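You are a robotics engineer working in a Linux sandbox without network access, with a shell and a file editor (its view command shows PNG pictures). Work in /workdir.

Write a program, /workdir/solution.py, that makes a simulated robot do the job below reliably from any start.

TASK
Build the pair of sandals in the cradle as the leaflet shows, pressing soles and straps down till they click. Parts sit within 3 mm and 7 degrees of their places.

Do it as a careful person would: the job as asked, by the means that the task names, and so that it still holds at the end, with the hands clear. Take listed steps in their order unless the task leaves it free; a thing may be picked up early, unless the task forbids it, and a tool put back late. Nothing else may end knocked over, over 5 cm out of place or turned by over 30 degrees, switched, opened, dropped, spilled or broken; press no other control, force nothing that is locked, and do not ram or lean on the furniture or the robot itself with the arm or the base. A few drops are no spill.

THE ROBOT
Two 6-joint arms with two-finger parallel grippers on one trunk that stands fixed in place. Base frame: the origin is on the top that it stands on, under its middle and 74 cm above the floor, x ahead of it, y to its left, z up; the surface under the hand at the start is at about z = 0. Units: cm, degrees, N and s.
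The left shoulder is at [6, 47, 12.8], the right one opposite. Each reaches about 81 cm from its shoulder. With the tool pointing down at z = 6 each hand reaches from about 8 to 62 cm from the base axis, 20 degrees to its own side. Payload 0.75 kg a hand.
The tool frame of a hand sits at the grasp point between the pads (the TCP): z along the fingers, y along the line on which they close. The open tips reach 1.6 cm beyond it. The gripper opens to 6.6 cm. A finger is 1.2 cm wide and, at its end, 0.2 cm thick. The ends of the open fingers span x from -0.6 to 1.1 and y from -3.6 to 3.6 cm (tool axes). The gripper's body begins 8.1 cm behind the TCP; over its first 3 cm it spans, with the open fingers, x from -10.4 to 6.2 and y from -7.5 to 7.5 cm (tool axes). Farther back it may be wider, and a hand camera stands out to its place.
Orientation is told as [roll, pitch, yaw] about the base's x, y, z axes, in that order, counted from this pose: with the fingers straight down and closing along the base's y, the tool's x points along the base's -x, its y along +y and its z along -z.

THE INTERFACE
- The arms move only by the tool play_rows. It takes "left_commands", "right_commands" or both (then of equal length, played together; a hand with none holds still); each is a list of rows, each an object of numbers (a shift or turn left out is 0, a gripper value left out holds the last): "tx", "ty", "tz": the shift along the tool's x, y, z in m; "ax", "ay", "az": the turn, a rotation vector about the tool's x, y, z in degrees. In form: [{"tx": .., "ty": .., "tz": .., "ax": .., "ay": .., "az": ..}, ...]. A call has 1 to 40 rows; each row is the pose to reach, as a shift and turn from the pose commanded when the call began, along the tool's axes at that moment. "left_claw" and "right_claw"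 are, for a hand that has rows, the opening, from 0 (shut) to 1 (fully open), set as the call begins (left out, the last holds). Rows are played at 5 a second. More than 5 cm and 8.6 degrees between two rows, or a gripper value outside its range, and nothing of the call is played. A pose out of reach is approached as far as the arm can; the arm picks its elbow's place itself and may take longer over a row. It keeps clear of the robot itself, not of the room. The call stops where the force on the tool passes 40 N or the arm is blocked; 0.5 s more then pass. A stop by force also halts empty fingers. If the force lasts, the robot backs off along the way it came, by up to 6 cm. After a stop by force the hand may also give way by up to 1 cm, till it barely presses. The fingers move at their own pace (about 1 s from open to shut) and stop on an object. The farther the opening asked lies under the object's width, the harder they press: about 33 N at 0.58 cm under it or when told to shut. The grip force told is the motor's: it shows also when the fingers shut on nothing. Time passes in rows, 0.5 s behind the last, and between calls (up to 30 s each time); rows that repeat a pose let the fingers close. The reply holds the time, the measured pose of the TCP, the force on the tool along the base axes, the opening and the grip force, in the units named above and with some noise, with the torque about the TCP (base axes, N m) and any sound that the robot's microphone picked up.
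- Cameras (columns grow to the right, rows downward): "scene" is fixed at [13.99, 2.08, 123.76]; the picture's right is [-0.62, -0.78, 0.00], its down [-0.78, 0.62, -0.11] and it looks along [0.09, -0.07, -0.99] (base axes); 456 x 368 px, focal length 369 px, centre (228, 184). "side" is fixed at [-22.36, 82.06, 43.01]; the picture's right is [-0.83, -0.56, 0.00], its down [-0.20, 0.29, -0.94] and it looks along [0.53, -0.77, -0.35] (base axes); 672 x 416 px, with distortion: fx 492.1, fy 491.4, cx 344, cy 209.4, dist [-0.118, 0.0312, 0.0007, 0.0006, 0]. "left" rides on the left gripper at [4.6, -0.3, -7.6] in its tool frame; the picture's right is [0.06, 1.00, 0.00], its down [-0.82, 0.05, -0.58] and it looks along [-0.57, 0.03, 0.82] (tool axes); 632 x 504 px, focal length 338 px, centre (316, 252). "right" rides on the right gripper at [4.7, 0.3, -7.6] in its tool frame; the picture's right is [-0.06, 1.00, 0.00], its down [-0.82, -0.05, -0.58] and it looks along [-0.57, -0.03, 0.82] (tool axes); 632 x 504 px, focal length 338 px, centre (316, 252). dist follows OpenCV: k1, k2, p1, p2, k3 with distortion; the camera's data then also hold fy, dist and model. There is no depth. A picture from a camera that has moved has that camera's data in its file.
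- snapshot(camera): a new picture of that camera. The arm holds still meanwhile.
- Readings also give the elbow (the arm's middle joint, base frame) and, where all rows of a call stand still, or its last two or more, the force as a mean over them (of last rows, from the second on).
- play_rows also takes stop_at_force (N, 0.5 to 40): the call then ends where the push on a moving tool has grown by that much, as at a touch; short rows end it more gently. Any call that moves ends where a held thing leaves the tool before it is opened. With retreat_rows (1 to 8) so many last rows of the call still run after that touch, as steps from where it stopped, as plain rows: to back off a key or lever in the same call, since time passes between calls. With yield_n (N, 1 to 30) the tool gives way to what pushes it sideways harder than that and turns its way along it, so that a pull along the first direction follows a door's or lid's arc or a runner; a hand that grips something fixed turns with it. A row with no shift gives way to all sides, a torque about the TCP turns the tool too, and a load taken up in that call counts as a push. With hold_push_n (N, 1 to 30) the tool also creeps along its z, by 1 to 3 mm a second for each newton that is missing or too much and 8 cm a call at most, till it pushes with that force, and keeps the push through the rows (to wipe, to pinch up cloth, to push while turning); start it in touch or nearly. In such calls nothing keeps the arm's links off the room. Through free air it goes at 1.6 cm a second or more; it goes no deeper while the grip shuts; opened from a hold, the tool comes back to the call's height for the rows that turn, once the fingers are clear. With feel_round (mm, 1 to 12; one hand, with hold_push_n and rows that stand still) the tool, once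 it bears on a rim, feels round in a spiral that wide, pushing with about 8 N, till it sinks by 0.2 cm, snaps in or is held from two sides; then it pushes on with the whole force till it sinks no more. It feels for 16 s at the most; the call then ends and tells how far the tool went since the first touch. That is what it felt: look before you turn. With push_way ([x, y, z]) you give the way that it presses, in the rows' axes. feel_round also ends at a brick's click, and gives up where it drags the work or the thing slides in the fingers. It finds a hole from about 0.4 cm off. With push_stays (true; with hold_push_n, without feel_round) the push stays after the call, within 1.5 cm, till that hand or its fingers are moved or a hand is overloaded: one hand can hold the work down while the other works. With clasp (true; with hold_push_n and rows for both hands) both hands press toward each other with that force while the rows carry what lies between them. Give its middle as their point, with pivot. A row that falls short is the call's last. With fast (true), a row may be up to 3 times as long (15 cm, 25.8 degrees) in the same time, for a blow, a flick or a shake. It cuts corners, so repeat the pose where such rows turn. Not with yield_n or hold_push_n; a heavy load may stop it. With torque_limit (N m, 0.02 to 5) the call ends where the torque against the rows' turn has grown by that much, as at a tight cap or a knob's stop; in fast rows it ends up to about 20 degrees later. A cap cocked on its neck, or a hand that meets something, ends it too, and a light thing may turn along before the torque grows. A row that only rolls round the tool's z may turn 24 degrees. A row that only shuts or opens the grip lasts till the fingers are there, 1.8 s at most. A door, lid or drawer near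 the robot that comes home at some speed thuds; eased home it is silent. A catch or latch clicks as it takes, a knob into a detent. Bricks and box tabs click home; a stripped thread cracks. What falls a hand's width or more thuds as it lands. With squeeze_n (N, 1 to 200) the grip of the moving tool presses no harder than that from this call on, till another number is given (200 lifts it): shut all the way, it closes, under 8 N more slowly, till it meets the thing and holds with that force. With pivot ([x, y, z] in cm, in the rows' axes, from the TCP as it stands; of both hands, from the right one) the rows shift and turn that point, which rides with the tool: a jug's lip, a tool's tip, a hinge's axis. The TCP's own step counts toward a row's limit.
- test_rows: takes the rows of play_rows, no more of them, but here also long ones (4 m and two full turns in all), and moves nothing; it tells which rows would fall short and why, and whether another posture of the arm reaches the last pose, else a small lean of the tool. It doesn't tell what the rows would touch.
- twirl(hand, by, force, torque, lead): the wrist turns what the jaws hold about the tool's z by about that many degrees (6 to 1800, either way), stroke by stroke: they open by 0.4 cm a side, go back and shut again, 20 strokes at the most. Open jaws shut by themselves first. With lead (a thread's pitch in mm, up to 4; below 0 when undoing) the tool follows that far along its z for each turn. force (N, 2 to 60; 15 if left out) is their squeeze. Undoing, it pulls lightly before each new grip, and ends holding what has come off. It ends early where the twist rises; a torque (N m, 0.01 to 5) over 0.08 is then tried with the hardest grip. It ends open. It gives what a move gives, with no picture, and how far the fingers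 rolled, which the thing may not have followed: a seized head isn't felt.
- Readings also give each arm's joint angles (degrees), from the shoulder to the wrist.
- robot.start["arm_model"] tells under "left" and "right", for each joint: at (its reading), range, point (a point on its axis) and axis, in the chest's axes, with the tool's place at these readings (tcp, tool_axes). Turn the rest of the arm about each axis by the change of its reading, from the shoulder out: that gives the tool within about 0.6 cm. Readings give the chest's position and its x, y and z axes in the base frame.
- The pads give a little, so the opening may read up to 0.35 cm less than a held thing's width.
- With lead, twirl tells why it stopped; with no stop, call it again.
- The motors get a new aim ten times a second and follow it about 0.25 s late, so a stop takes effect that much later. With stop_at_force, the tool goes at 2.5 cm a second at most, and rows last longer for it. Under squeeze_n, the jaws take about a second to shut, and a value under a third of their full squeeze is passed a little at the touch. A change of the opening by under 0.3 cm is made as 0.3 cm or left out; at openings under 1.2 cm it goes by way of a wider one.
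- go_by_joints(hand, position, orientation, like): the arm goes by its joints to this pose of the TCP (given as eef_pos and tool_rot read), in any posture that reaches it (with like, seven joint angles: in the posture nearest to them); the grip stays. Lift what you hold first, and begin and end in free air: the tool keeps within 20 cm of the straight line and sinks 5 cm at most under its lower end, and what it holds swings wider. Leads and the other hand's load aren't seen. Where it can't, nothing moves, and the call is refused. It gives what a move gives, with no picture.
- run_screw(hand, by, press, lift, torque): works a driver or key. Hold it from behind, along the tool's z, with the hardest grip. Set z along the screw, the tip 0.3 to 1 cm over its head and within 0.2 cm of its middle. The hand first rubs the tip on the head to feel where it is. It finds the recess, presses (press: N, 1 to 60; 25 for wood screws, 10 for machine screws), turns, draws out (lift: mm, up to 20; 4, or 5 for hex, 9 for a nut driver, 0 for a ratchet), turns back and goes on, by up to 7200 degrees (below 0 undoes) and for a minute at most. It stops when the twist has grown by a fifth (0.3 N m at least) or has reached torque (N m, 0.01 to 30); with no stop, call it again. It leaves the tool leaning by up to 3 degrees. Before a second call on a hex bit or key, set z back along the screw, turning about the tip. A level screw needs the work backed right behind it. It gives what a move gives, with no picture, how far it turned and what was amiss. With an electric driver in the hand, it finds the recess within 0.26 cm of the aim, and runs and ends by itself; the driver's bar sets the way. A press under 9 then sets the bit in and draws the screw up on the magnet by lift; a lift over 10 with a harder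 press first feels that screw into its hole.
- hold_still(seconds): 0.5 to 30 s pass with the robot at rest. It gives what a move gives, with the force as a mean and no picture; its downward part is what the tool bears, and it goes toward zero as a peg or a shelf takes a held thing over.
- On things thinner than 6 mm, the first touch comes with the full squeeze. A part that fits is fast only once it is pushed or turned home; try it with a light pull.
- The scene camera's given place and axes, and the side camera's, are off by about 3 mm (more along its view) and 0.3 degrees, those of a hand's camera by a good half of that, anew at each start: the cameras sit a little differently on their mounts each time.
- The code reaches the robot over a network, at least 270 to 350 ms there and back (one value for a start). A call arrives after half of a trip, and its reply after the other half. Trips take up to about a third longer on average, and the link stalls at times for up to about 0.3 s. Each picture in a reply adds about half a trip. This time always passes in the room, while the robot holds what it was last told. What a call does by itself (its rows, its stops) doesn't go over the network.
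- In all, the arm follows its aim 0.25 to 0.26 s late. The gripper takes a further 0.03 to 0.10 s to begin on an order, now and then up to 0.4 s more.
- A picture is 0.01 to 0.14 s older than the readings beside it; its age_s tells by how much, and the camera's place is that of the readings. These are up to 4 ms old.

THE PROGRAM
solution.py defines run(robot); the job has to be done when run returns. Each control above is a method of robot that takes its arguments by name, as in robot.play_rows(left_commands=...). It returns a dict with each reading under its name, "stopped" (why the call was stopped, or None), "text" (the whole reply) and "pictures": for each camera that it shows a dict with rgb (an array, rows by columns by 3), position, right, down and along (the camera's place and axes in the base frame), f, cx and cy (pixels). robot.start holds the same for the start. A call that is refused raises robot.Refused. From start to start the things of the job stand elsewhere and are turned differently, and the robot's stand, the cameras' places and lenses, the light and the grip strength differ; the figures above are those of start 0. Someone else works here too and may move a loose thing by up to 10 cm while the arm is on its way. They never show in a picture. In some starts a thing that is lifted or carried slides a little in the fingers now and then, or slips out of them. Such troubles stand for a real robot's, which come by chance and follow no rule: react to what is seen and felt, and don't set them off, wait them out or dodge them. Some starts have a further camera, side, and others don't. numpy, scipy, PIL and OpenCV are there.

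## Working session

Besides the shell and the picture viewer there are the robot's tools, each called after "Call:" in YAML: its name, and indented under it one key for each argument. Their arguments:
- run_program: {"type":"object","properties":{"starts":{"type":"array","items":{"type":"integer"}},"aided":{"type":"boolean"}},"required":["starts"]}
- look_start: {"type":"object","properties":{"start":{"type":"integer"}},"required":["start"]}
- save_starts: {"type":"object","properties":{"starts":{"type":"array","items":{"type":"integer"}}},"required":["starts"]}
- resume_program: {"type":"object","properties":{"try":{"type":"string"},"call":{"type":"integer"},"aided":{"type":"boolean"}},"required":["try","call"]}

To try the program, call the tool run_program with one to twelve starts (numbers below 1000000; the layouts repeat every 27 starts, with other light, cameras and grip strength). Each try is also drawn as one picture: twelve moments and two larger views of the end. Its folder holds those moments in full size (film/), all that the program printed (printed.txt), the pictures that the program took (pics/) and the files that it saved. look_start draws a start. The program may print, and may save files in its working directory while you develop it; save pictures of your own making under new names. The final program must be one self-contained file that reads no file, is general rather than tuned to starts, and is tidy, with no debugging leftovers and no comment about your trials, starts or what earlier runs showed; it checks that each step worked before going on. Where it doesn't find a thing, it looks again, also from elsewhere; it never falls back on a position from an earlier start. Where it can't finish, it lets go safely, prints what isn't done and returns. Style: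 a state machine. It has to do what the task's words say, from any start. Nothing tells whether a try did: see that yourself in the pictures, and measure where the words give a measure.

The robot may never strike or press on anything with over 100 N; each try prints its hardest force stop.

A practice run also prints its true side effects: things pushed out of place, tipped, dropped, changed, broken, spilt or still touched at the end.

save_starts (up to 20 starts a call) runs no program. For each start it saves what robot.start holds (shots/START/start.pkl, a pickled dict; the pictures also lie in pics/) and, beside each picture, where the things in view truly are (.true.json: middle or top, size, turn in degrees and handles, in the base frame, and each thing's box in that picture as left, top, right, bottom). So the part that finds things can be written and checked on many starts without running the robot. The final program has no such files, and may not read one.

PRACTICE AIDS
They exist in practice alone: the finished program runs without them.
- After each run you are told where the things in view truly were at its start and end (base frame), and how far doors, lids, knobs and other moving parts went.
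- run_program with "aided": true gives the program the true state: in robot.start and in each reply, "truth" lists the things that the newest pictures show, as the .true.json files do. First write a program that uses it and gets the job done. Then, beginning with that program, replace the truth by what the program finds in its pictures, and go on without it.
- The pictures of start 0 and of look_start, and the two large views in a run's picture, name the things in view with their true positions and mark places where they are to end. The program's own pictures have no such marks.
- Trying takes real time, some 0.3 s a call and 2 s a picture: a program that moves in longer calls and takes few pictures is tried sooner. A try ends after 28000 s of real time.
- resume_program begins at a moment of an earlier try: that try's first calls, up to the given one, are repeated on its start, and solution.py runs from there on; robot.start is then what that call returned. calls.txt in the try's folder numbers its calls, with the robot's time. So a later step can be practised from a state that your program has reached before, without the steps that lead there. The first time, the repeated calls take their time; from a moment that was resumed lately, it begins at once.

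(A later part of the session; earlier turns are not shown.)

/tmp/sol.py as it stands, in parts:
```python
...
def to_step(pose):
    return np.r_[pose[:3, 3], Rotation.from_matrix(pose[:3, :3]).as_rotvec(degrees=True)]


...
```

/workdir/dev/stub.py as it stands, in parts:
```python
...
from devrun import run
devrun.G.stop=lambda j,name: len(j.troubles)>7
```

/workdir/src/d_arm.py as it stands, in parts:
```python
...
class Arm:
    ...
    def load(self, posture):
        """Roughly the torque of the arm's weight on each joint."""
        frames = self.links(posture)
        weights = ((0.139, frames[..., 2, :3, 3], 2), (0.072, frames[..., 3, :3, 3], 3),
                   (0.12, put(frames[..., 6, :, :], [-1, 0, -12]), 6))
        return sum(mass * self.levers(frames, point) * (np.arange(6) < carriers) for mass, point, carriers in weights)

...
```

```bash
cd /workdir && python3 - <<'EOF'
import cv2,numpy as np
d='runs/033_start125/pics'
ims=[]
for n in (289,293,313,338,356,375):
    im=cv2.imread(f'{d}/{n:03d}_left.png'); cv2.putText(im,str(n),(5,25),0,0.8,(0,255,255),2); ims.append(im)
out=np.vstack([np.hstack(ims[:3]),np.hstack(ims[3:])])
cv2.imwrite('/tmp/s125_a.png',cv2.resize(out,None,fx=0.75,fy=0.75,interpolation=cv2.INTER_AREA))
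EOF
cat src/h_plan.py; cat src/e_room.py
```

```text
from g_bench import *
# ------------------------------------------------------------------ planning

OUT_OF_REACH = 20


@dataclass
class Move:
    """One arm takes one part to a pose: into the sandal of a side, or aside to be built in there later."""
    cost: float
    arm: Hand
    part: Thing
    grasp: Grasp
    target: np.ndarray
    side: int
    builds: bool
    clear_of: tuple = ()  # the parts that it makes way for


def cheapest(moves):
    return min((move for move in moves if move and move.cost < np.inf), key=lambda move: move.cost, default=None)


def letting_go(grasps):
    return replace(grasps.closed, opening=grasps.release)


class Descents:
    """The grasps with which a hand can move straight down to a part that lies in one attitude, and up from it.

    Level pads are best. Snagging is the cost of a grasp whose fingers may meet the part on that way.
    """

    def __init__(self, part, pose, grasps, snagging=np.inf, most=9999):
        tools = pose @ part.kind.turns[:, None] @ grasps.pose
        lean = np.abs(tools[..., Z, Y])
        turn, k = np.nonzero((lean < 0.8) & (tools[..., Z, Z] < -0.3))
        points = put(tools[turn, k], fingers(FINGER_SKIN, grasps.opening[k]))
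        snags = (points[..., Z] < height_map(put(pose, part.shape.cloud), empty=-9)[cells_of(points)]).any(-1)
        costs = 4 * lean[turn, k] + grasps.cost[k] + np.where(snags, snagging, 0)
        best = costs.argsort()[:min(np.isfinite(costs).sum(), most * len(part.kind.turns))]
        self.size, self.turn, self.k, self.costs = lean.shape, turn[best], k[best], costs[best]
        self.tools, self.openings = part.kind.turns[self.turn] @ grasps.pose[self.k], grasps.opening[self.k]

    def efforts(self, obstacles, poses):
        """How hard it is to hold the part in these poses: by pose, by the part's turn and by grasp."""
        efforts = np.full((len(poses), *self.size), np.inf)
        efforts[:, self.turn, self.k] = obstacles.effort(poses[:, None] @ self.tools, self.openings) + self.costs
        return efforts


class Planner:
    """Finds moves for one part that is meant for the sandal of a side, leaving some other parts out of account."""

    def __init__(self, bench, arms, part, side, without=()):
        self.bench, self.part, self.kind, self.side = bench, part, part.kind, side
        self.held = part not in bench.loose
        self.leeway, self.snagging = (0.25, 6) if self.held else (0, np.inf)
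        self.obstacles = {arm: bench.obstacles(arm, part, *without) for arm in arms}
        self.grasps = self.kind.grasps(part.side)

    def takes(self):
        """For each arm, the grasps with which it can take the part where it lies, the best first."""
        pose, takes = self.part.grounded, {}
        descents = Descents(self.part, pose, self.grasps)
        for arm, obstacles in self.obstacles.items():
            efforts = descents.efforts(obstacles, pose[None])[0]
            for fumble in self.bench.fumbles:
                offsets = put(pose @ self.kind.turns[:, None] @ self.grasps.pose, FINGERTIP) - put(fumble, FINGERTIP)
                efforts += 2 * (norm(offsets, axis=-1).max(-1) < 0.9)
            turns = self.kind.turns[efforts.argmin(0)]
            grasps = replace(self.grasps, pose=turns @ self.grasps.pose, cost=efforts.min(0))
            if np.isfinite(grasps.cost).any():
                takes[arm] = grasps[grasps.cost.argsort()[:np.isfinite(grasps.cost).sum()]]
        return takes

    def seatings(self, arm, grasps):
        """By turn and grasp: how hard it is to build the part in."""
        goal = raised(self.bench.goal(self.kind, self.side), self.leeway)
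        finals = replace(letting_go(grasps), cost=np.where(grasps.final, 0, np.inf))
        descents = Descents(self.part, goal, finals, self.snagging)
        return 1.5 * descents.efforts(self.obstacles[arm], goal[None])[0] + grasps.cost

    def build_in(self, takes):
        moves = []
        for arm, grasps in takes.items():
            costs = self.seatings(arm, grasps)
            turn, k = np.unravel_index(costs.argmin(), costs.shape)
            target = self.bench.goal(self.kind, self.side) @ self.kind.turns[turn]
            moves.append(Move(costs.min(), arm, self.part, grasps[k], target, self.side, True))
        return cheapest(moves)

    def free_spots(self, taken):
        """Places on the bench with room for the part, the handiest first, and their costs."""
        room = cv2.distanceTransform((~taken).astype(np.uint8), cv2.DIST_L2, 5) * CELL
        spots = level(grid(np.arange(4, 70, 3.0), np.arange(-66, 67, 3.0)), 0)
        spots = spots[self.bench.holds(spots, -8) & (room[cells_of(spots)] > 3)]
        costs = (0.03 * norm(spots - self.part.middle, axis=1) + 0.03 * norm(spots - self.bench.cradle.middle, axis=1)
                 - 0.2 * room[cells_of(spots)].clip(0, 8))
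        return zip(spots[costs.argsort()], np.sort(costs) - costs.min(initial=np.inf))

    def layings(self):
        """The ways to put the part down: what each costs, its pose then, and the pose that it will be built in from."""
        shape, halfway = self.part.shape, self.kind.halfway or {}
        rests = resting(shape, *self.kind.rests[:1 if halfway else 2])
        ways = [(3 * rank, rest, rest) for rank, rest in enumerate(rests)]
        ways += [(extra, *resting(shape, turn), rests[0]) for extra, turn in halfway.items()]
        if self.held:
            hanging, = resting(shape, shift(*-self.part.pose[:3, 3]) @ self.part.pose)
            settled = replace(self.part, pose=hanging).settled
            ways += [(12 + 15 * drop, raised(hanging, drop), settled) for drop in (0, 1)]
        return ways

    def lay_aside(self, takes, clear_of=()):
        """A move to a free place from which the part can best be built in."""
        best, shape = None, self.part.shape
        taken = np.all([obstacles.maps[-1] > 0 for obstacles in self.obstacles.values()], 0)
        for thing in clear_of:
            taken |= widen(height_map(thing.cloud), 4, 0) > 0
        spots, cloud = list(self.free_spots(taken)), shape.cloud[::len(shape.cloud) // 200 + 1]
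        finals = self.grasps[self.grasps.final & (self.grasps.cost < 1.2)]
        seatings = {arm: self.seatings(arm, finals).min(0) for arm in self.obstacles}
        for extra, rest, taken_from in self.layings() if takes else ():
            agains = {arm: Descents(self.part, taken_from, replace(finals, cost=costs)[np.isfinite(costs)])
                      for arm, costs in seatings.items()}
            leaves = {arm: Descents(self.part, rest, letting_go(grasps), self.snagging, 60)
                      for arm, grasps in takes.items()}
            for tried, (spot, detour) in enumerate(spots[:30] + spots[30::4]):
                if best and (best.cost < extra + detour + 3 or tried > 30 and best.cost < 10):
                    break
                places = shift(*spot) @ spin(Z, np.arange(0, 360, 20))
                places = places[~taken[cells_of(put(places @ rest, cloud))].any(-1)]
                efforts = [again.efforts(self.obstacles[arm], places @ taken_from) for arm, again in agains.items()]
                onward = np.min([effort.min((1, 2), initial=OUT_OF_REACH) for effort in efforts], 0)
                poses, onward = places[onward.argsort()[:8]] @ rest, np.sort(onward)[:8]
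                for arm, leave in leaves.items() if len(poses) else ():
                    costs = leave.efforts(self.obstacles[arm], raised(poses, self.leeway))
                    costs = costs + onward[:, None, None] + detour + extra
                    i, turn, k = np.unravel_index(costs.argmin(), costs.shape)
                    target = poses[i] @ self.kind.turns[turn]
                    move = Move(costs.min(), arm, self.part, takes[arm][k], target, self.side, False, clear_of)
                    best = cheapest([best, move])
        return best

    def best(self, takes):
        """Builds the part in, or first lays it aside where that is much easier."""
        direct = self.build_in(takes)
        if direct and direct.cost < 5.5:
            return direct
        aside = self.lay_aside(takes)
        return cheapest([direct, aside and replace(aside, cost=aside.cost + 1.5 + 3 * self.part.moves)])


def next_move(bench, arms, part, builds=True, waiting=()):
    """The next move toward building a part in, or only toward getting it out of the way of those that are waiting."""
    side, waiting = bench.side_for(part), (*waiting, part)
    goal = Thing(part.shape, bench.goal(part.kind, side))
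    above = bench.over(part, 0.35) + (bench.over(goal, 50) if builds else [])
    if len(waiting) > 4:
        return None
    for other in above:
        if other not in waiting:
            return next_move(bench, arms, other, False, waiting)

    def plan(*without):
        planner = Planner(bench, arms, part, side, without)
        return planner.best(planner.takes()) if builds else planner.lay_aside(planner.takes(), clear_of=waiting[:-1])

    move = plan()
    if move and (move.cost < OUT_OF_REACH or not builds):
        return move
    neighbours = [other for other in bench.loose if other not in waiting
                  and (other in bench.near(part.middle, 11) or builds and other in bench.near(goal.middle, 11))]
    eased = plan(*neighbours) if neighbours else None
    if eased and (not move or eased.cost < OUT_OF_REACH):
        gains = [(cheapest([plan(other)]) or replace(eased, cost=99)).cost + 0.1 * norm(other.middle - part.middle)
                 for other in neighbours]
        for k in np.argsort(gains):
            if clearing := next_move(bench, arms, neighbours[k], False, waiting):
                return clearing
    return move


def plan_press(bench, arms, part, point, likely):
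    """The arm and the tool's pose for pressing on a point of a part with the shut fingertips."""
    yaw, slant, heading = grid([-90, 90, -60, 60, -120, 120], [0, 12, 24], np.arange(0, 360, 45)).T
    tools = point @ spin(Z, heading) @ spin(Y, slant) @ spin(Z, yaw - heading) @ DOWN @ shift(*-TIP)
    awkward = slant / 12 + np.abs(np.abs(yaw) - 90) / 60
    costs = [bench.obstacles(arm, part).effort(raised(tools, 0.6), 0) + awkward + (arm is not likely) for arm in arms]
    if np.isinf(costs).all():
        raise Trouble("no hand can press there")
    i, k = np.unravel_index(np.argmin(costs), np.shape(costs))
    return arms[i], tools[k]
from e_kinds import *
from d_arm import *
# ----------------------------------------------------------------- obstacles

CELL = 0.25
MAP_X, MAP_Y = np.arange(-45, 95, CELL), np.arange(-90, 90, CELL)
MARGINS = ((0, -0.3), (0.25, 0.1), (0.9, 0.7), (1.8, 1.6))  # sideways and upward
BRUSHING = 7
PARK = np.array([0, -35, 110, 0, 105, 0.0])
POISE, HOVER = 1.7, 3.9
NOTHING = np.zeros((0, 3))
UPPER_ARM, FOREARM = grid([-3.5], [-4, 4], [22, 33.5]), grid([-4, 5, 14, 23, 32], [-4, 4], [-3.5, 3.5])
# Changes of shoulder and elbow that lift the hand or draw it in, for the way round an obstacle.
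DETOURS = np.array([(0, lift, bend, 0, 0, 0) for lift, bend in
                    ((0, 0), (-4, 0), (-8, 2), (-12, 14), (-15, 2), (4, -14),
                     (-26, 30), (-26, 10), (12, -30), (-42, 44), (-42, 15))])
# Where none of those will do: the same, scattered over all the joints.
SWERVES = np.random.default_rng(0).normal(DETOURS, [30, 6, 10, 12, 10, 25], (9, *DETOURS.shape)).reshape(-1, 6)


def room_heights(cradle, leaflet):
    """The heights of the walls, the leaflet, the next table and the robot's stand, cell by cell."""
    cells = level(grid(MAP_X, MAP_Y), 0)
    x, y = cells[:, X], cells[:, Y]
    on_bench, on_leaflet = put(inv(cradle.pose), cells), put(inv(leaflet.pose), cells)
    to_arm = np.hypot(x - 6, np.abs(y) - 47)
    heights = np.max([100 * ((on_bench[:, X] > BENCH_TO[X]) | (on_bench[:, Y] < BENCH_FROM[Y])),
                      3 * (on_bench[:, Y] > BENCH_TO[Y] + 2), 30 * (on_bench[:, Y] > BENCH_TO[Y] + 12),
                      np.interp(on_leaflet[:, X], *EASEL.T) * (np.abs(on_leaflet[:, Y]) < 21),
                      16 * (np.hypot(x, y) < 5.5), 100 * ((x < 3.5) & (np.abs(y) < 3.5)),
                      5 * (to_arm < 11), 17 * (to_arm < 8), 12 * ((x < 6) & (np.abs(np.abs(y) - 47) < 8))], 0)
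    return heights.reshape(len(MAP_X), len(MAP_Y)).astype("f4")


def in_range(postures):
    return ((postures > LOWEST) & (postures < HIGHEST)).all(-1)


def strain(postures):
    """0 in the middle of the joints' ranges, about 1 near their ends."""
    beyond = np.maximum([-120, -60, 45, -70, 40, -150] - postures, postures - [120, 45, 145, 70, 108, 150])
    return ((beyond.clip(0) / [30, 20, 22, 40, 13, 18]) ** 2).sum(-1)


def folded(links, tools):
    """Whether the gripper comes too near its own upper arm or forearm."""
    hits = []
    for link, axis, radius in ((1, Z, 6), (2, X, 3.5)):
        local = put(inv(links[:, link]) @ tools, BODY_SKIN[BODY_SKIN[:, Z] > -14])
        local[..., axis] -= local[..., axis].clip(0, 30)
        hits.append(((local ** 2).sum(-1) < radius ** 2).any(-1))
    return np.any(hits, 0)


def stand_off(tool, distance=5):
    return raised(tool, POISE) @ shift(z=-distance)


def cells_of(points):
    rows = np.rint((points[..., X] - MAP_X[0]) / CELL).astype(int).clip(0, len(MAP_X) - 1)
    return rows, np.rint((points[..., Y] - MAP_Y[0]) / CELL).astype(int).clip(0, len(MAP_Y) - 1)


def height_map(points, empty=0, extreme=np.fmax):
    heights = np.full((len(MAP_X), len(MAP_Y)), empty, "f4")
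    extreme.at(heights, cells_of(points), points[:, Z].astype("f4"))
    return heights


def widen(heights, sideways, upward):
    size = 2 * round(sideways / CELL) + 1
    form = cv2.MORPH_ELLIPSE if size < 20 else cv2.MORPH_RECT
    wide = cv2.dilate(heights, cv2.getStructuringElement(form, (size, size)))
    return wide + upward * (wide > 0)


class Obstacles:
    """What one arm has to keep clear of while the other is parked."""

    def __init__(self, arm, room, things, floor=0.0, doubt=0.0):
        points = np.concatenate([NOTHING, *(thing.cloud for thing in things)])
        heights = np.maximum(room, height_map(points, empty=floor))
        heights[np.ix_(MAP_X < 35, np.abs(MAP_Y + 47 * arm.side) < 10)] = 100
        self.arm, self.maps = arm, [widen(widen(heights, doubt, doubt), *margin) for margin in MARGINS]

    def touches(self, points):
        cells = cells_of(points)
        return [(points[..., Z] < heights[cells]).any(-1) for heights in self.maps]

    def crowding(self, postures, opening, cargo=NOTHING):
        """For each posture: 0 where the arm has room, more where it is tight, infinite where it can't go."""
        cost = np.full(len(postures), np.inf)
        k = np.flatnonzero(in_range(postures))
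        links, tools = self.arm.links(postures[k]), self.arm.tool(postures[k])
        tips = put(tools, fingers(FINGER_SKIN, np.broadcast_to(opening, len(postures))[k]))
        tips = np.concatenate([tips, put(tools, cargo)], 1)
        bulk = np.concatenate([put(tools, BODY_SKIN), put(links[:, 1], UPPER_ARM), put(links[:, 2], FOREARM)], 1)
        (hit, brushed, near, close), (_, _, bumped, grazed) = self.touches(tips), self.touches(bulk)
        hit |= bumped | (bulk[..., Z] < 1).any(-1) | folded(links, tools)
        cost[k] = np.where(hit, np.inf, BRUSHING * brushed + near + 0.3 * close + grazed)
        return cost

    def effort(self, tools, opening):
        """How hard it is to come down to these tool poses, if need be without a look from farther back."""
        shape, tools = tools.shape[:-2], tools.reshape(-1, 4, 4)
        postures = self.arm.solve(np.array([tools, raised(tools, HOVER), stand_off(tools)]))
        cost = np.where(in_range(postures[:2]).all(0), strain(postures[:2]).max(0), np.inf)
        opening = np.broadcast_to(opening, shape).ravel()
        for posture, most in ((postures[0], np.inf), (postures[2], 0.7)):
            k = np.flatnonzero(np.isfinite(cost))
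            cost[k] += np.minimum(self.crowding(posture[k], opening[k]), most)
        k = np.flatnonzero(np.isfinite(cost))
        cost[k[folded(self.arm.links(postures[1, k]), raised(tools[k], HOVER))]] = np.inf
        return cost.reshape(shape)

    def vantage(self, tool, opening):
        """The posture for a look at what lies between the fingers in this pose."""
        postures = self.arm.solve(np.array([stand_off(tool), stand_off(tool, 2.5), raised(tool, HOVER)]))
        return postures[np.argmin(self.crowding(postures, opening) + strain(np.nan_to_num(postures)) / 2 + [0, 1, 2])]

    def toll(self, stops, opening, cargo):
        """How tight the way through these postures is. Its very ends may be too tight."""
        path = np.concatenate([np.linspace(a, b, int(np.abs((b - a) * [1, 1, 0.8, 0.4, 0.4, 0.25]).max() / 1.2) + 2)[1:]
                               for a, b in zip(stops, stops[1:])])
        costs = self.crowding(path, opening, cargo)
        at_start, at_goal = ((np.cumsum(some < BRUSHING) == 0) & (np.arange(len(path)) < 4)
                             for some in (costs, costs[::-1]))
        return np.where(at_start | at_goal[::-1], 3, np.where(costs < BRUSHING, costs, np.inf)).sum()

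    def route(self, start, goal, opening, cargo=NOTHING):
        """Postures that lead from start to goal, as low and as directly as there is room for."""
        best, chosen = np.inf, None
        for changes in (DETOURS, np.r_[DETOURS, SWERVES]):
            firsts, lasts = ([stop for stop in np.clip(end + changes, LOWEST + 1, HIGHEST - 1)
                              if changes is DETOURS or self.toll([end, stop], opening, cargo) < np.inf]
                             for end in (start, goal))
            pairs = sorted(np.ndindex(len(firsts), len(lasts)), key=lambda pair: sum(pair) + max(pair))
            for rank, (i, j) in enumerate(pairs[:600]):
                if best <= 0.05 * rank:
                    break
                cost = self.toll([start, firsts[i], lasts[j], goal], opening, cargo) + 0.05 * rank
                if cost < best:
                    best, chosen = cost, np.array([firsts[i], lasts[j], goal])
            if best < 40:
                break
        if chosen is None:
            raise Trouble(f"the {self.arm.hand} arm finds no free way")
        return chosen
```

View /tmp/s125_a.png

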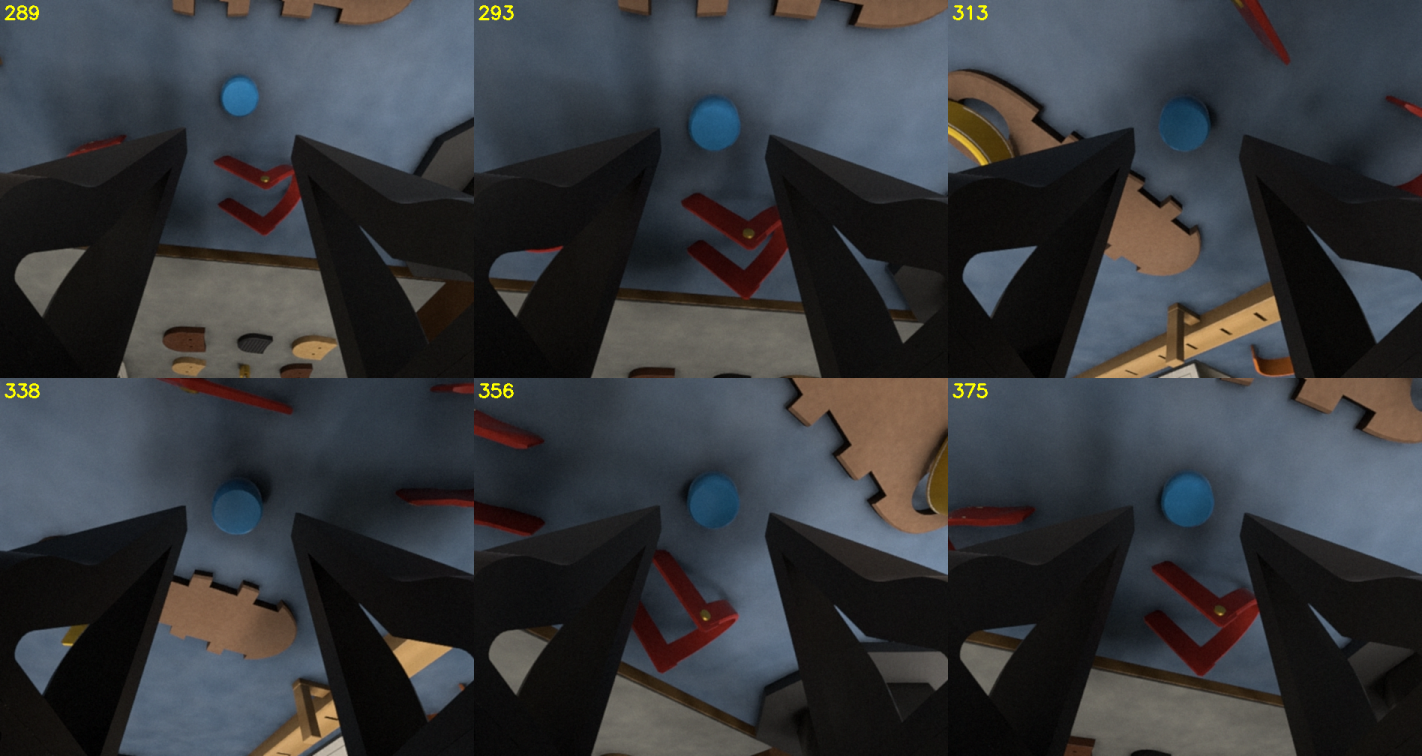

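```bash
cd /workdir && cp dev/stub.py solution.py && sed -i 's/len(j.troubles)>7/len(j.troubles)>3/' solution.py && cat solution.py; cat src/c_vision.py
```

```text
import sys; sys.path.insert(0,'/workdir/dev')
import devrun
from devrun import run
devrun.G.stop=lambda j,name: len(j.troubles)>3
from b_shapes import *
# -------------------------------------------------------------------- vision

# Each paint, from light to shade, as log(red / green) and log(blue / green) counted from the bench's.
TINTS = {BENCH: [(0, 0), (0.25, -0.02)], GREY: [(0.16, -0.18), (0.2, -0.26)], BLUE: [(-0.28, 0.07), (-0.6, 0.18)],
         BROWN: [(0.39, -0.37), (0.43, -0.41)],
         CORK: [(0.39, -0.55), (0.43, -0.64), (0.5, -0.85), (0.56, -1.1), (0.62, -1.35)],
         YELLOW: [(0.25, -0.58), (0.31, -0.8), (0.35, -1.1), (0.38, -1.5)],
         ORANGE: [(0.58, -0.48), (0.62, -0.68), (0.7, -0.9), (0.77, -1.15), (0.85, -1.5)],
         RED: [(0.6, -0.08), (0.68, -0.3), (0.9, -0.35), (1.1, -0.2), (1.3, -0.45)]}
TINT_STEPS = np.arange(-2, 2, 0.02)
PAINT_TABLE = np.array(list(TINTS), np.uint8)[np.argmin(
    [norm(grid(TINT_STEPS, TINT_STEPS)[:, None] - shades, axis=2).min(1) for shades in TINTS.values()], 0
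)].reshape(200, 200)


def tints(image):
    logs = np.log(image + 6)
    return np.dstack([logs[..., 0] - logs[..., 1], logs[..., 2] - logs[..., 1], logs.mean(2)])


def bench_tint(views):
    """The tint and the brightness of the bench, which is the bluest large thing in these views."""
    samples = np.concatenate([tints(view.image)[~view.blocked][::23] for view in views])
    blueness = samples[:, 1] - samples[:, 0]
    return np.median(samples[blueness > np.percentile(blueness, 93) - 0.15], 0)


class View:
    """A picture with the pose of its camera."""

    def __init__(self, picture):
        self.focal, self.centre = picture["f"], np.array([picture["cx"], picture["cy"]]) - 0.5
        self.camera = shift(*picture["position"])
        axes = np.c_[picture["right"], picture["down"], picture["along"]]
        self.camera[:3, :3] = Rotation.from_matrix(axes).as_matrix()
        self.image = cv2.GaussianBlur(np.asarray(picture["rgb"], "f4"), (0, 0), 0.6)
        self.blocked = np.zeros(self.image.shape[:2], bool)

    def find_paints(self, bench):
        relative = tints(self.image) - bench
        cells = np.rint((relative[..., :2] - TINT_STEPS[0]) / 0.02).astype(int).clip(0, len(TINT_STEPS) - 1)
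        self.paints = PAINT_TABLE[cells[..., 0], cells[..., 1]]
        self.paints[(self.paints == GREY) & (relative[..., 2] > 0.25)] = WHITE
        self.paints[relative[..., 2] < -1.7] = GREY
        # Glare takes the blue out of a cushion's top.
        blue = (self.paints == BLUE).astype(np.uint8)
        for ring in cv2.findContours(blue, cv2.RETR_EXTERNAL, cv2.CHAIN_APPROX_SIMPLE)[0]:
            if cv2.contourArea(ring) > 20:
                cv2.fillConvexPoly(self.paints, cv2.convexHull(ring), BLUE)

    def pixels(self, points):
        """Where points in the camera's axes show."""
        return points[..., :2] / np.maximum(points[..., 2:], 0.3) * self.focal + self.centre

    def project(self, points):
        return self.pixels(put(inv(self.camera), points))

    def shows(self, pixels):
        size = np.array(self.blocked.shape[::-1])
        cells = np.rint(pixels).astype(int).clip(0, size - 1)
        return ((pixels > 4) & (pixels < size - 5)).all(-1) & ~self.blocked[cells[..., Y], cells[..., X]]

    def block(self, points):
        """Marks the picture as hidden behind the hull of these points, given in the camera's axes."""
        mask = np.zeros(self.blocked.shape, np.uint8)
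        cv2.fillConvexPoly(mask, cv2.convexHull(np.clip(self.pixels(points), -4000, 4000).astype(np.int32)), 1)
        self.blocked |= cv2.dilate(mask, np.ones((7, 7), np.uint8)) > 0

    def silhouette(self, shape, pose, margin=0):
        mask = np.zeros(self.blocked.shape, np.uint8)
        seen = put(inv(self.camera) @ pose, shape.corners)
        if seen[:, Z].max() > 2 and (np.abs(self.pixels(seen) - self.centre) < 900).all(1).any():
            shape.draw(mask, self.project, pose)
        return cv2.dilate(mask, np.ones((2 * margin + 1,) * 2, np.uint8)) > 0

    def covered(self, pixels, shape, pose, margin=0):
        """The share of the pixels that lie within a shape's silhouette."""
        return self.silhouette(shape, pose, margin)[pixels[:, Y], pixels[:, X]].mean()

    def spot(self, pixels, height):
        """Where the pixels lie on a level plane."""
        rays = np.concatenate([(pixels - self.centre) / self.focal, np.ones_like(pixels[..., :1])], -1)
        rays = rays @ self.camera[:3, :3].T
        return self.camera[:3, 3] + rays * (height - self.camera[Z, 3]) / np.minimum(rays[..., Z:], -1e-3)

    def from_above(self, image, xs, ys, height):
        """The image as it falls on a level plane, with rows along x and columns along y."""
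        pixels = self.project(level(grid(xs, ys), height)).reshape(len(xs), len(ys), 2)
        return cv2.remap(image, pixels.astype("f4"), None, cv2.INTER_LINEAR)

    def search(self, scores, shape, poses, spot, reach, cell=0.25):
        """Of the poses, shifted to within reach of the spot, the one whose silhouette best covers the high scores."""
        eye, height = self.camera[:3, 3], spot[Z] + 0.8
        poses = shift(*spot) @ poses

        def cast(points):
            return (eye + (points - eye) * (height - eye[Z]) / (points[..., Z:] - eye[Z]))[..., :2] - spot[:2]

        half, slack = int(np.abs(cast(put(poses, shape.corners))).max() / cell) + 4, int(reach / cell)
        steps = np.arange(-half - slack, half + slack + 1) * cell
        plane = self.from_above(scores, spot[X] + steps, spot[Y] + steps, height)
        found = []
        for pose in poses:
            canvas = np.zeros((2 * half + 1,) * 2, np.uint8)
            inside = shape.draw(canvas, lambda p: cast(p)[..., ::-1] / cell + half, pose)
            rim = cv2.dilate(inside, np.ones((7, 7), np.uint8)) - inside
            stencil = inside - rim * min(inside.sum() / rim.sum(), 1.0)
            _, best, _, (column, row) = cv2.minMaxLoc(cv2.matchTemplate(plane, stencil.astype("f4"), cv2.TM_CCORR))
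            found.append((best / norm(stencil), best / np.abs(stencil).sum(),
                          shift((row - slack) * cell, (column - slack) * cell) @ pose))
        return sorted(found, key=lambda item: -item[0])

    def outline(self, shape, pose, others):
        """The edge points of a shape that show, with pixels, normals and weights. Poses are in the camera's axes."""
        points, along, face, other = np.swapaxes(shape.edges, 0, 1)
        sight = unit(inv(pose)[:3, 3] - points)
        front, behind = (sight * face).sum(1), (sight * other).sum(1)
        rim, mark = front * behind < 0, ~other.any(1) & (front > 0.25)
        crease = (front > 0) & (behind > 0) & ((face * other).sum(1) < 0.6)
        seen = put(pose, points)
        k = np.flatnonzero((rim | crease | mark) & (seen[:, Z] > 2) & self.shows(self.pixels(seen)))
        k = k[::len(k) // 500 + 1]
        outside = put(pose, points[k] + 0.04 * unit(face[k] + other[k]) + 0.05 * sight[k])
        free = np.abs((sight[k] * along[k]).sum(1)) < 0.95
        for body, place in others:
            free &= ~body.hides(inv(place)[:3, 3], put(inv(place), outside))
        k = k[free]
        pixels = self.pixels(seen[k])
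        normals = unit(self.pixels(put(pose, points[k] + 0.05 * along[k])) - pixels)[:, ::-1] * [1, -1]
        return points[k], pixels, normals, np.where(rim[k] | mark[k], 1, 0.4)

    def nearest_edges(self, pixels, normals, reach):
        """How far along each normal the picture has an edge; NaN where it has none."""
        if not len(pixels):
            return np.zeros(0)
        steps = np.arange(-reach - 1, reach + 1.01, 0.5)
        lines = pixels[:, None] + steps[:, None] * normals[:, None]
        colours = sum(cv2.remap(self.image, (lines + side * normals[:, None, ::-1] * [1, -1]).astype("f4"), None,
                                cv2.INTER_LINEAR, borderMode=cv2.BORDER_REPLICATE) for side in (-1, 0, 1)) / 3
        change = colours[:, 2:] - colours[:, :-2]
        strength = np.sqrt(change.mean(2) ** 2 + 4 * change.var(2))
        before, here, after = strength[:, :-2], strength[:, 1:-1], strength[:, 2:]
        share = here / (strength.max(1, keepdims=True) + 1e-6)
        peaks = (here > before) & (here >= after) & (here > 4) & (share > 0.25)
        places = steps[2:-2] + 0.25 * (before - after) / np.minimum(before - 2 * here + after, -1e-6)
        best = np.where(peaks, (np.abs(places) + 0.5) / (share + 1e-6), np.inf).argmin(1)
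        return np.where(peaks, places, np.nan)[np.arange(len(best)), best]

    def slopes(self, blur):
        soft = cv2.GaussianBlur(self.image, (0, 0), blur).mean(2)
        return np.dstack([cv2.Sobel(soft, -1, 1, 0), cv2.Sobel(soft, -1, 0, 1)]) * ~self.blocked[..., None] / 8

    def on_edges(self, slopes, points, normals):
        """For each set of points in the camera's axes, how well it lies on edges that run across these normals."""
        cells = np.rint(self.pixels(points)).astype(int).clip(0, np.array(self.blocked.shape[::-1]) - 1)
        return np.minimum(np.abs((slopes[cells[..., Y], cells[..., X]] * normals).sum(-1)), 8).sum(-1)

    def swivel(self, scene, reach=56):
        """The turn of the camera that best lays the edges of the scene's shapes on the picture."""
        _, pixels, normals, _ = map(np.concatenate, zip(*(self.outline(shape, pose, scene) for shape, pose in scene)))
        slopes, every = self.slopes(1.8), len(pixels) // 350 + 1
        rays = level((pixels[::every] - self.centre) / self.focal, 1)

        def best_of(turns):
            turned = rays @ Rotation.from_rotvec(turns, degrees=True).as_matrix()
            scores = self.on_edges(slopes, turned, normals[::every])
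            return scores.max(), turns[scores.argmax()]

        pans = np.degrees(np.arange(-reach, reach + 1, 3) / self.focal)
        found = [best_of(grid(pans, pans, [roll])) for roll in np.arange(-9, 9.1, 1.5)]
        turn = max(found, key=lambda item: item[0])[1]
        return to_pose(np.r_[0, 0, 0, best_of(turn + grid(*[np.linspace(-0.6, 0.6, 7)] * 3))[1]])


def settle(misses, guess, slack, scale, rounds=3):
    """Robust least squares: guess is improved so that misses(guess) gets small, each number within its slack of 0."""
    for _ in range(rounds):
        errors, weights = misses(guess)
        slopes = np.array([misses(guess + nudge)[0] - errors for nudge in np.diag(slack * 0.02)]) / 0.02
        weighted = slopes * weights / (1 + (errors / scale) ** 2) ** 2
        step = np.linalg.solve(weighted @ slopes.T + np.eye(len(slack)), weighted @ errors + guess / slack)
        guess = guess - slack * step
    return guess


def align(views, scenes, slack, reaches, guess=None, fitted=None):
    """Fits numbers to the edges in the views.

    scenes(numbers) gives for each view a list of shapes with their poses in the camera's axes. The first `fitted`
    of them are fitted; the rest only hide. Returns the numbers and, per view, how many edge points show and fit.
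    """
    slack = np.asarray(slack, float)
    guess = np.zeros(len(slack)) if guess is None else guess
    for reach in reaches:
        matches = []
        for i, (view, scene) in enumerate(zip(views, scenes(guess))):
            for j, (shape, pose) in enumerate(scene[:fitted]):
                points, pixels, normals, weights = view.outline(shape, pose, scene)
                offsets = view.nearest_edges(pixels, normals, reach)
                targets = (pixels * normals).sum(1) + np.nan_to_num(offsets)
                matches.append((i, j, points, normals, targets, weights * np.isfinite(offsets)))
        owners, weights = np.concatenate([[m[0]] * len(m[2]) for m in matches]), np.concatenate([m[5] for m in matches])

        def misses(numbers):
            placed = scenes(numbers)
            return np.concatenate([(views[i].pixels(put(placed[i][j][1], points)) * normals).sum(1) - targets
                                   for i, j, points, normals, targets, _ in matches]), weights * 0.5

        guess = settle(misses, guess, slack, 0.4 * reach + 0.2)
    good = (np.abs(misses(guess)[0]) < 1.2) & (weights > 0)
    return guess, np.array([((owners == i).sum(), good[owners == i].sum()) for i in range(len(views))])


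def fit_lens(view, told, opening):
    """Where the hand's camera sits in the tool's axes, from the edges of the open fingers."""
    lines = ((0, 1, np.linspace(0.2, 0.8, 8)), (1, 2, np.linspace(0.04, 0.85, 25)), (0, 3, np.linspace(0.04, 0.6, 18)))
    points, ahead = (fingers(np.concatenate([FINGERTIP[a] + np.outer(parts + more, FINGERTIP[b] - FINGERTIP[a])
                                             for a, b, parts in lines]), opening) for more in (0, 0.02))

    def seen(numbers, what):
        return view.pixels(put(inv(told @ to_pose(numbers)), what))

    guess = np.zeros(6)
    for reach in (18, 12, 8, 4, 2):
        pixels = seen(guess, points)
        normals = unit(seen(guess, ahead) - pixels)[:, ::-1] * [1, -1]
        offsets = view.nearest_edges(pixels, normals, reach)
        found = np.isfinite(offsets) & view.shows(pixels)

        def misses(numbers):
            return ((seen(numbers, points) - pixels) * normals).sum(1) - np.nan_to_num(offsets), found

        guess = settle(misses, guess, np.array([0.2, 0.2, 0.3, 0.12, 0.12, 0.12]), 0.6 * reach)
    return told @ to_pose(guess), (found & (np.abs(misses(guess)[0]) < 1.2)).mean()
```

Call:
run_program:
  starts: [125]
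  aided: true

```text
start 125: the program ran to its end; ended at 349 s after 162 calls; force stops 0; side effects: none; picture: runs/034_start125/film.png
truly, at the start (base frame, cm): left outsole middle [27.3, 14.0, 0.8], turned 9.0 degrees; heel cushion middle [30.8, 41.7, 0.8], turned -170.0 degrees; right outsole middle [23.1, -20.2, 0.8], turned -171.0 degrees; heel cushion middle [42.8, -54.1, 0.8], turned -121.0 degrees; left cork midsole middle [30.4, 23.8, 0.9], turned -1.0 degrees; left footbed middle [30.7, 34.6, 0.4], turned 0.0 degrees; heel strap middle [28.2, 48.0, 0.9], turned 10.0 degrees; ankle strap middle [40.2, 48.8, 0.8], turned -68.0 degrees; middle strap middle [56.8, 31.5, 0.8], turned -153.0 degrees; toe strap middle [25.0, 32.7, 1.4], turned -105.0 degrees; right cork midsole middle [21.4, -31.0, 0.9], turned -5.0 degrees; right footbed middle [34.0, -44.6, 0.4], turned 4.0 degrees; heel strap middle [64.3, -25.1, 0.9], turned -28.0 degrees; ankle strap middle [46.3, -4.8, 0.8], turned 133.0 degrees; middle strap middle [37.8, -33.7, 0.8], turned -108.0 degrees; toe strap middle [24.5, -48.1, 1.2], turned -160.0 degrees
truly, at the end (base frame, cm): left outsole middle [28.3, 15.1, 0.8], turned 6.0 degrees; heel cushion middle [30.8, 41.7, 0.8], turned -170.0 degrees; right outsole middle [32.2, -8.6, 2.0], turned 0.0 degrees; heel cushion middle [42.8, -54.1, 0.8], turned -121.0 degrees; left cork midsole middle [30.4, 23.8, 0.9], turned -1.0 degrees; left footbed middle [30.7, 34.6, 0.4], turned 0.0 degrees; heel strap middle [28.2, 48.0, 0.9], turned 10.0 degrees; ankle strap middle [40.2, 48.8, 0.8], turned -68.0 degrees; middle strap middle [56.8, 31.5, 0.8], turned -153.0 degrees; toe strap middle [25.0, 32.7, 1.4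], turned -105.0 degrees; right cork midsole middle [21.4, -31.0, 0.9], turned -5.0 degrees; right footbed middle [34.0, -44.6, 0.4], turned 4.0 degrees; heel strap middle [64.3, -25.1, 0.9], turned -28.0 degrees; ankle strap middle [46.3, -4.8, 0.8], turned 133.0 degrees; middle strap middle [37.8, -33.7, 0.8], turned -108.0 degrees; toe strap middle [24.5, -48.1, 1.2], turned -160.0 degrees
Not done: left outsole, left cork midsole, right cork midsole, left heel cushion, right heel cushion, left footbed, right footbed, left toe strap, right toe strap, left middle strap, right middle strap, left ankle strap, right ankle strap, left heel strap, right heel strap.
Slides in the fingers: 0. Troubles: stopped in row 4 (left hand): the held thing left the tool; the commanded pose is now the measured one; the outsole isn't in the fingers; stopped in row 4 (left hand): the held thing left the tool; the commanded pose is now the measured one; the outsole isn't in the fingers.
calls 162 moves 3 troubles 4 209s
```

```bash
cd /workdir && cp dev/candidate_032.py solution.py && cut -c1-190 runs/034_start125/log.txt | sed 's/\(stock.\{38\}\).*/\1/'; grep stock runs/034_start125/log.txt | head -1
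```

```text
  set_up @0 0s
  find_cradle @4 4s
  calibrate @7 6s
    confirm 102 False moved [0.00 0.00 0.00] 0.0 [498  78] truth d=[4.93 -10.92 1.30] yaw 9.0 tilt 0
    confirm 102 False moved [0.00 0.00 0.00] 0.0 [413 114] truth d=[9.21 12.18 1.30] yaw -171.0 tilt 0
    stock 41 views: 16 loose 0 built; outsole [
  approach @102 133s
MOVE outsole -1 at [23 -20 1] c2.3 right w5.0+1.6 b0 q [56 9 122 -3 50 -133] > [58 27 91 -3 63 59] 
    confirm 106 True moved [0.02 -0.03 -0.04] 0.3 [135 135] truth d=[0.16 0.45 -0.02] yaw -171.0 tilt 0
  take @106 146s
    close_in 3 [0.04 -0.11 -0.01] rot [-0.1 0.3 -0.2]
    confirm 110 True moved [0.01 0.00 -0.01] 0.0 [268 268] truth d=[0.17 0.45 -0.04] yaw -171.0 tilt 0
    sink 111 1.64 went [-0.02 -0.08 -1.75] F [0.3, 1.2, 1.8] 
  weigh_up @113 153s
    held 114 [0.09 -0.04 -0.02 -0.03 0.69 0.45] [119 119] sq -0.057 op 4.12 truth d=[0.30 0.37 -0.15] yaw -172.0 tilt 0
  aim @116 160s
    held 117 [-0.03 0.00 0.03 0.08 0.06 -0.03] [121 121] sq -0.052 op 4.1 truth d=[0.10 0.51 -0.03] yaw 1.0 tilt 0
    register 117 [0.02 0.03 -0.01 -0.01 -0.16 0.05 0.00 0.00 0.00 0.00 0.00 0.00] [103  85]
    close_in 6 [-0.04 0.02 -0.03] rot [-0.1 -0.0 -0.1]
    held 124 [0.05 0.00 -0.01 -0.16 0.05 0.04] [120 118] sq -0.054 op 4.1 truth d=[0.14 0.52 -0.09] yaw 0.0 tilt 0
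    register 124 [0.08 0.00 -0.02 0.09 -0.28 0.05 0.00 0.00 0.00 0.00 0.00 0.00] [127 101]
  insert @124 168s
    rub 125 went [0.05 -0.10 -0.82] F [0.7, 1.7, -2.4] proud 0.03 op 4.1
  inspect @127 173s
    register 128 [0.04 0.04 -0.05 0.10 -0.25 -0.02 0.00 0.00 0.00 0.00 0.00 0.00] [264 216]
    confirm 128 True moved [0.02 0.00 0.01] 0.2 [133 130] truth d=[0.13 0.58 0.01] yaw 0.0 tilt 0
    in_place True [0.03 0.04 0.01] [0.02 0.00 0.01 0.00 0.02 0.25] [133 130]
DONE outsole -1 @ 128
  approach @128 174s
MOVE outsole 1 at [27 14 1] c2.3 left w5.0+1.6 b0 q [-59 15 111 -4 54 -69] > [-60 34 76 -4 69 -63] 
    confirm 131 True moved [-0.10 0.03 0.12] 0.1 [134 134] truth d=[-0.15 0.51 0.07] yaw 9.0 tilt 0
  take @131 178s
    close_in 3 [0.01 0.10 -0.10] rot [0.1 0.4 -0.0]
    confirm 135 True moved [0.03 0.02 -0.08] 0.1 [269 268] truth d=[-0.12 0.53 -0.01] yaw 9.0 tilt 0
    sink 136 1.53 went [0.05 -0.00 -1.51] F [-0.3, -0.4, 2.8] 
    STOPPED 138 stopped in row 4 (left hand): the held thing left the tool; the commanded pose is now the measured one
TROUBLE 138 take stopped in row 4 (left hand): the held thing left the tool; the commanded pose is now the measured one
  recover @138 186s
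  weigh_up @140 188s
TROUBLE 141 weigh_up the outsole isn't in the fingers
  recover @141 188s
  search @144 191s
    confirm 149 False moved [0.00 0.00 0.00] 0.0 [286  68] truth d=[0.03 11.68 0.10] yaw 0.0 tilt 0
    stock 2 views: 15 loose 1 built; cork midso
  approach @149 196s
MOVE outsole 1 at [27 15 1] c2.0 left w5.0+1.6 b0 q [-59 14 113 -4 53 111] > [-61 34 77 -4 69 117] 
    confirm 152 True moved [-0.01 -0.02 -0.03] 0.2 [95 95] truth d=[-0.07 0.60 0.02] yaw 8.0 tilt 0
  take @152 199s
    close_in 3 [0.03 -0.06 -0.01] rot [-0.0 0.1 0.1]
    confirm 156 True moved [-0.03 0.01 -0.05] 0.0 [190 189] truth d=[-0.11 0.61 -0.03] yaw 8.0 tilt 0
    sink 157 1.62 went [0.05 0.08 -1.64] F [0.2, -0.7, 3.0] 
    STOPPED 159 stopped in row 4 (left hand): the held thing left the tool; the commanded pose is now the measured one
TROUBLE 159 take stopped in row 4 (left hand): the held thing left the tool; the commanded pose is now the measured one
  recover @159 208s
  weigh_up @161 209s
TROUBLE 162 weigh_up the outsole isn't in the fingers
  recover @162 209s
    stock 41 views: 16 loose 0 built; outsole [27.3 14.5 0.7] t0; outsole [23.2 -19.7 0.8] t0; cork midsole [21.6 -30.6 1.1] t0; cork midsole [30.3 24.4 0.8] t0; heel cushion [43.3 -53.6 0.9] t0; heel cushion [30.6 42.2 0.7] t0; footbed [34.4 -44.1 0.4] t0; footbed [30.6 35.1 0.2] t0; toe strap [24.9 -47.6 1.3] t96; toe strap [24.8 33.2 1.4] t82; middle strap [56.7 32.2 0.7] t90; middle strap [38.2 -33.2 0.8] t90; heel strap [28.0 48.6 0.7] t45; ankle strap [46.5 -4.2 0.8] t90; heel strap [64.6 -24.4 1.0] t45; ankle strap [40.0 49.4 0.7] t90
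```

```bash
cd /workdir && cat dev/rec.py; python3 - <<'EOF'
import pickle,glob,numpy as np,sys
sys.path[:0]=['src','dev']
from i_job import *
np.set_printoptions(precision=2,suppress=True,linewidth=220)
for d in sorted(glob.glob('runs/030_*')+glob.glob('runs/034_*')):
    r=pickle.load(open(d+'/rec.pkl','rb'))
    for h in('left','right'):
        L=[l for l in r['looks'] if l['hand']==h]
        if L: l=L[-1]; print(d[5:],h[0],'lens',to_step(inv(l['told'])@l['lens']),'err',l['errors'])
EOF
```

```text
import sys,pickle,glob,json; sys.path[:0]=['/workdir/src','/workdir/dev']
from i_job import *
from PIL import Image
np.set_printoptions(precision=2,suppress=True,linewidth=220)
class Rec:
    def __init__(s,run):
        s.dir=glob.glob(f'/workdir/runs/{run}*')[0]; d=pickle.load(open(s.dir+'/rec.pkl','rb')); s.rec={e['n']:e for e in d['rec']}; s.looks={e['n']:e for e in d['looks']}
        fs=sorted((f for f in glob.glob(s.dir+'/pics/*.png') if '/000_' not in f),key=lambda f:int(f.split('/')[-1].split('_')[0])); ns=[n for n,e in s.rec.items() if e['c']=='snapshot']
        s.files=dict(zip(ns,fs))
    def pic(s,n):
        cam=s.rec[n]['k']['camera']; return dict(s.rec[n]['r']['pictures'][cam],rgb=np.array(Image.open(s.files[n]).convert('RGB')))
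    def at(s,n):
        """view, arm, bench, part, look record"""
        L=s.looks[n]
        class Lk: readings={L['hand']+'_opening':L['opening']}; call=lambda *a,**k:{'pictures':{L['hand']:s.pic(n)}}
        a=Hand(Lk(),L['hand']); a.errors,a.lens,a.told,a.tint=L['errors'],L['lens'],L['told'],L['tint']; v=a.look()
        th=lambda t:Thing(KINDS[t[0]].shapes[t[1]],t[2],KINDS[t[0]],t[1])
        B=Bench([Thing(sh,p) for sh,p in zip((CRADLE,RACKS[1],RACKS[-1],LEAFLET),L['fixtures'])]); B.loose=[th(t) for t in L['loose']]; B.built=[th(t) for t in L['built']]
        part=None
        for t in B.built: t.pose=B.goal(t.kind,t.side)
        if L['part']: part=next((t for t in B.loose if np.allclose(t.pose,L['part'][2])),None) or th(L['part'])
        return v,a,B,part,L
PAL=np.array([(255,255,255),(100,180,230),(40,70,130),(255,160,0),(0,255,255),(0,110,255),(0,0,255),(90,50,20),(90,90,90),(0,0,0)],'u1')
def overlay(v,bodies,scale=1,labels=False,crop=None,raw=None):
    im=np.ascontiguousarray((v.image if raw is None else raw)[...,::-1].clip(0,255).astype('u1'))
    if labels: im=PAL[np.where(v.blocked,9,v.paints)]
    im=cv2.resize(im,None,fx=scale,fy=scale,interpolation=cv2.INTER_CUBIC if scale>1 else cv2.INTER_AREA); sc=[(s,inv(v.camera)@p) for s,p in bodies]
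    for s,p in sc:
        for q in v.outline(s,p,sc)[1]: cv2.circle(im,tuple(np.rint((q+.5)*scale-.5).astype(int).tolist()),1 if scale>=1 else 0,(0,255,0),-1)
    if crop is not None:
        c=((v.project(crop[0])+.5)*scale).astype(int); h=crop[1]; im=cv2.copyMakeBorder(im,h,h,h,h,0); c=c.clip(0,np.array(im.shape[1::-1])-2*h); im=im[c[1]:c[1]+2*h,c[0]:c[0]+2*h]
    return np.ascontiguousarray(im[::-1,::-1])
def show(ims,cols,out='a'):
    ims=list(ims)
    while len(ims)%cols: ims.append(ims[0]*0)
    cv2.imwrite(f'/workdir/pics/{out}.png',np.vstack([np.hstack(ims[k:k+cols]) for k in range(0,len(ims),cols)]))
def tag(im,t): cv2.putText(im,str(t),(4,16),0,.55,(0,255,255),2); return im
030_start73 l lens [-0.24  0.28  0.43  0.02 -0.01 -0.21] err [-0.95 -0.1  -0.08  0.48 -0.43  1.24 -0.01  0.06  0.1   0.14 -0.03  0.14  0.12  0.02]
030_start73 r lens [ 0.07 -0.13  0.4   0.01 -0.02 -0.1 ] err [-1.   -0.26  0.46  0.83  1.84 -1.61 -0.02  0.04  0.18 -0.01 -0.15 -0.06 -0.07 -0.04]
030_start74 l lens [0.08 0.03 0.14 0.04 0.05 0.05] err [ 0.3   0.21  0.16  0.62  2.03  0.52  0.01  0.15 -0.03 -0.05 -0.07  0.02 -0.01  0.01]
030_start74 r lens [-0.16 -0.09  0.14  0.04 -0.07  0.06] err [ 1.23  0.52 -0.41 -2.25 -0.63  0.94  0.02  0.08 -0.01  0.07 -0.19  0.07 -0.05  0.02]
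030_start75 l lens [0.14 0.09 0.12 0.   0.01 0.04] err [-0.45  0.34  0.05  0.38  0.43  1.73  0.04  0.16  0.04 -0.08  0.02  0.24 -0.14  0.04]
030_start75 r lens [-0.04 -0.19 -0.2   0.01 -0.09 -0.01] err [-0.67 -0.06  0.17  0.39  1.3  -1.92  0.    0.04  0.03 -0.02 -0.18  0.07 -0.09 -0.04]
030_start76 l lens [0.05 0.09 0.64 0.02 0.08 0.16] err [ 1.16 -0.67  0.31 -3.72 -0.98 -0.98 -0.03  0.04  0.14 -0.08 -0.12 -0.02  0.11 -0.02]
030_start76 r lens [ 0.13 -0.02  0.12 -0.01 -0.07  0.08] err [ 0.21  0.07 -0.27 -1.24 -0.03 -3.86 -0.01  0.01  0.05 -0.07 -0.19  0.01 -0.08 -0.09]
030_start77 l lens [-0.13  0.15  0.24  0.02  0.08 -0.13] err [-0.71 -0.3   0.24  1.88 -1.16  0.31 -0.03  0.06  0.15  0.01 -0.14 -0.    0.21  0.01]
030_start77 r lens [-0.04  0.04 -0.18 -0.04 -0.08  0.08] err [-0.76  0.06 -0.22  2.17  0.48  1.6  -0.01  0.09  0.12 -0.09 -0.12  0.14 -0.14  0.04]
030_start78 l lens [-0.18 -0.11 -0.03  0.03  0.05 -0.05] err [-0.34 -0.03 -0.24  0.44 -0.61 -4.17 -0.    0.04  0.1   0.07 -0.04 -0.11 -0.02 -0.09]
030_start78 r lens [-0.1  -0.04  0.43  0.05 -0.07  0.08] err [ 0.46  0.48 -0.45 -1.68  0.08  0.24  0.    0.05  0.13  0.   -0.12 -0.1  -0.01  0.01]
030_start79 l lens [-0.14 -0.07 -0.04  0.    0.02 -0.05] err [-1.24  0.59  0.59  4.41  0.98  1.23  0.02  0.23  0.2   0.05 -0.05  0.14  0.04  0.03]
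030_start79 r lens [ 0.09  0.1   0.31 -0.02 -0.03 -0.01] err [ 0.93  0.48 -0.5  -1.33 -0.07 -1.54  0.01  0.06  0.11 -0.06 -0.15 -0.09  0.06 -0.04]
030_start80 l lens [-0.12  0.1   0.13 -0.    0.07 -0.12] err [-0.81  0.23 -0.08  0.42 -1.85 -1.13  0.01  0.12  0.07  0.12 -0.08  0.13 -0.01 -0.02]
030_start80 r lens [-0.04  0.04  0.31  0.05 -0.08  0.08] err [-0.5   0.12 -0.3  -0.49  0.79 -3.99  0.    0.03  0.14  0.06 -0.15  0.01  0.07 -0.09]
030_start82 l lens [-0.08 -0.    0.1   0.04  0.05  0.02] err [ 1.15 -0.36 -0.01 -3.71  0.72 -1.78  0.01  0.04  0.09  0.08 -0.09  0.01 -0.08 -0.04]
030_start82 r lens [-0.08  0.04 -0.19 -0.05 -0.1  -0.01] err [-0.75  0.06 -0.33  1.27  1.64 -1.35  0.01  0.04  0.23  0.08 -0.12  0.06 -0.04 -0.03]
030_start84 l lens [-0.08 -0.08 -0.02 -0.01  0.06 -0.12] err [ 0.54 -0.04 -0.38 -0.77  2.29 -2.31  0.01  0.07 -0.03  0.   -0.05  0.09  0.   -0.05]
030_start84 r lens [ 0.03  0.01  0.12 -0.    0.02 -0.07] err [ 0.86  0.04 -0.17 -1.8  -0.11 -0.92  0.    0.03  0.07 -0.04 -0.15 -0.05 -0.02 -0.02]
034_start125 l lens [-0.05  0.13 -0.2   0.   -0.07  0.31] err [-0.94 -0.09  0.9   3.92  0.31  0.99 -0.02  0.21 -0.14 -0.03  0.43  0.2  -0.12  0.02]
034_start125 r lens [-0.01 -0.01  0.24  0.04 -0.11  0.08] err [-0.4   0.49 -1.13  2.59  0.07 -1.06  0.01  0.04  0.13  0.07 -0.08  0.05  0.08 -0.02]
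```

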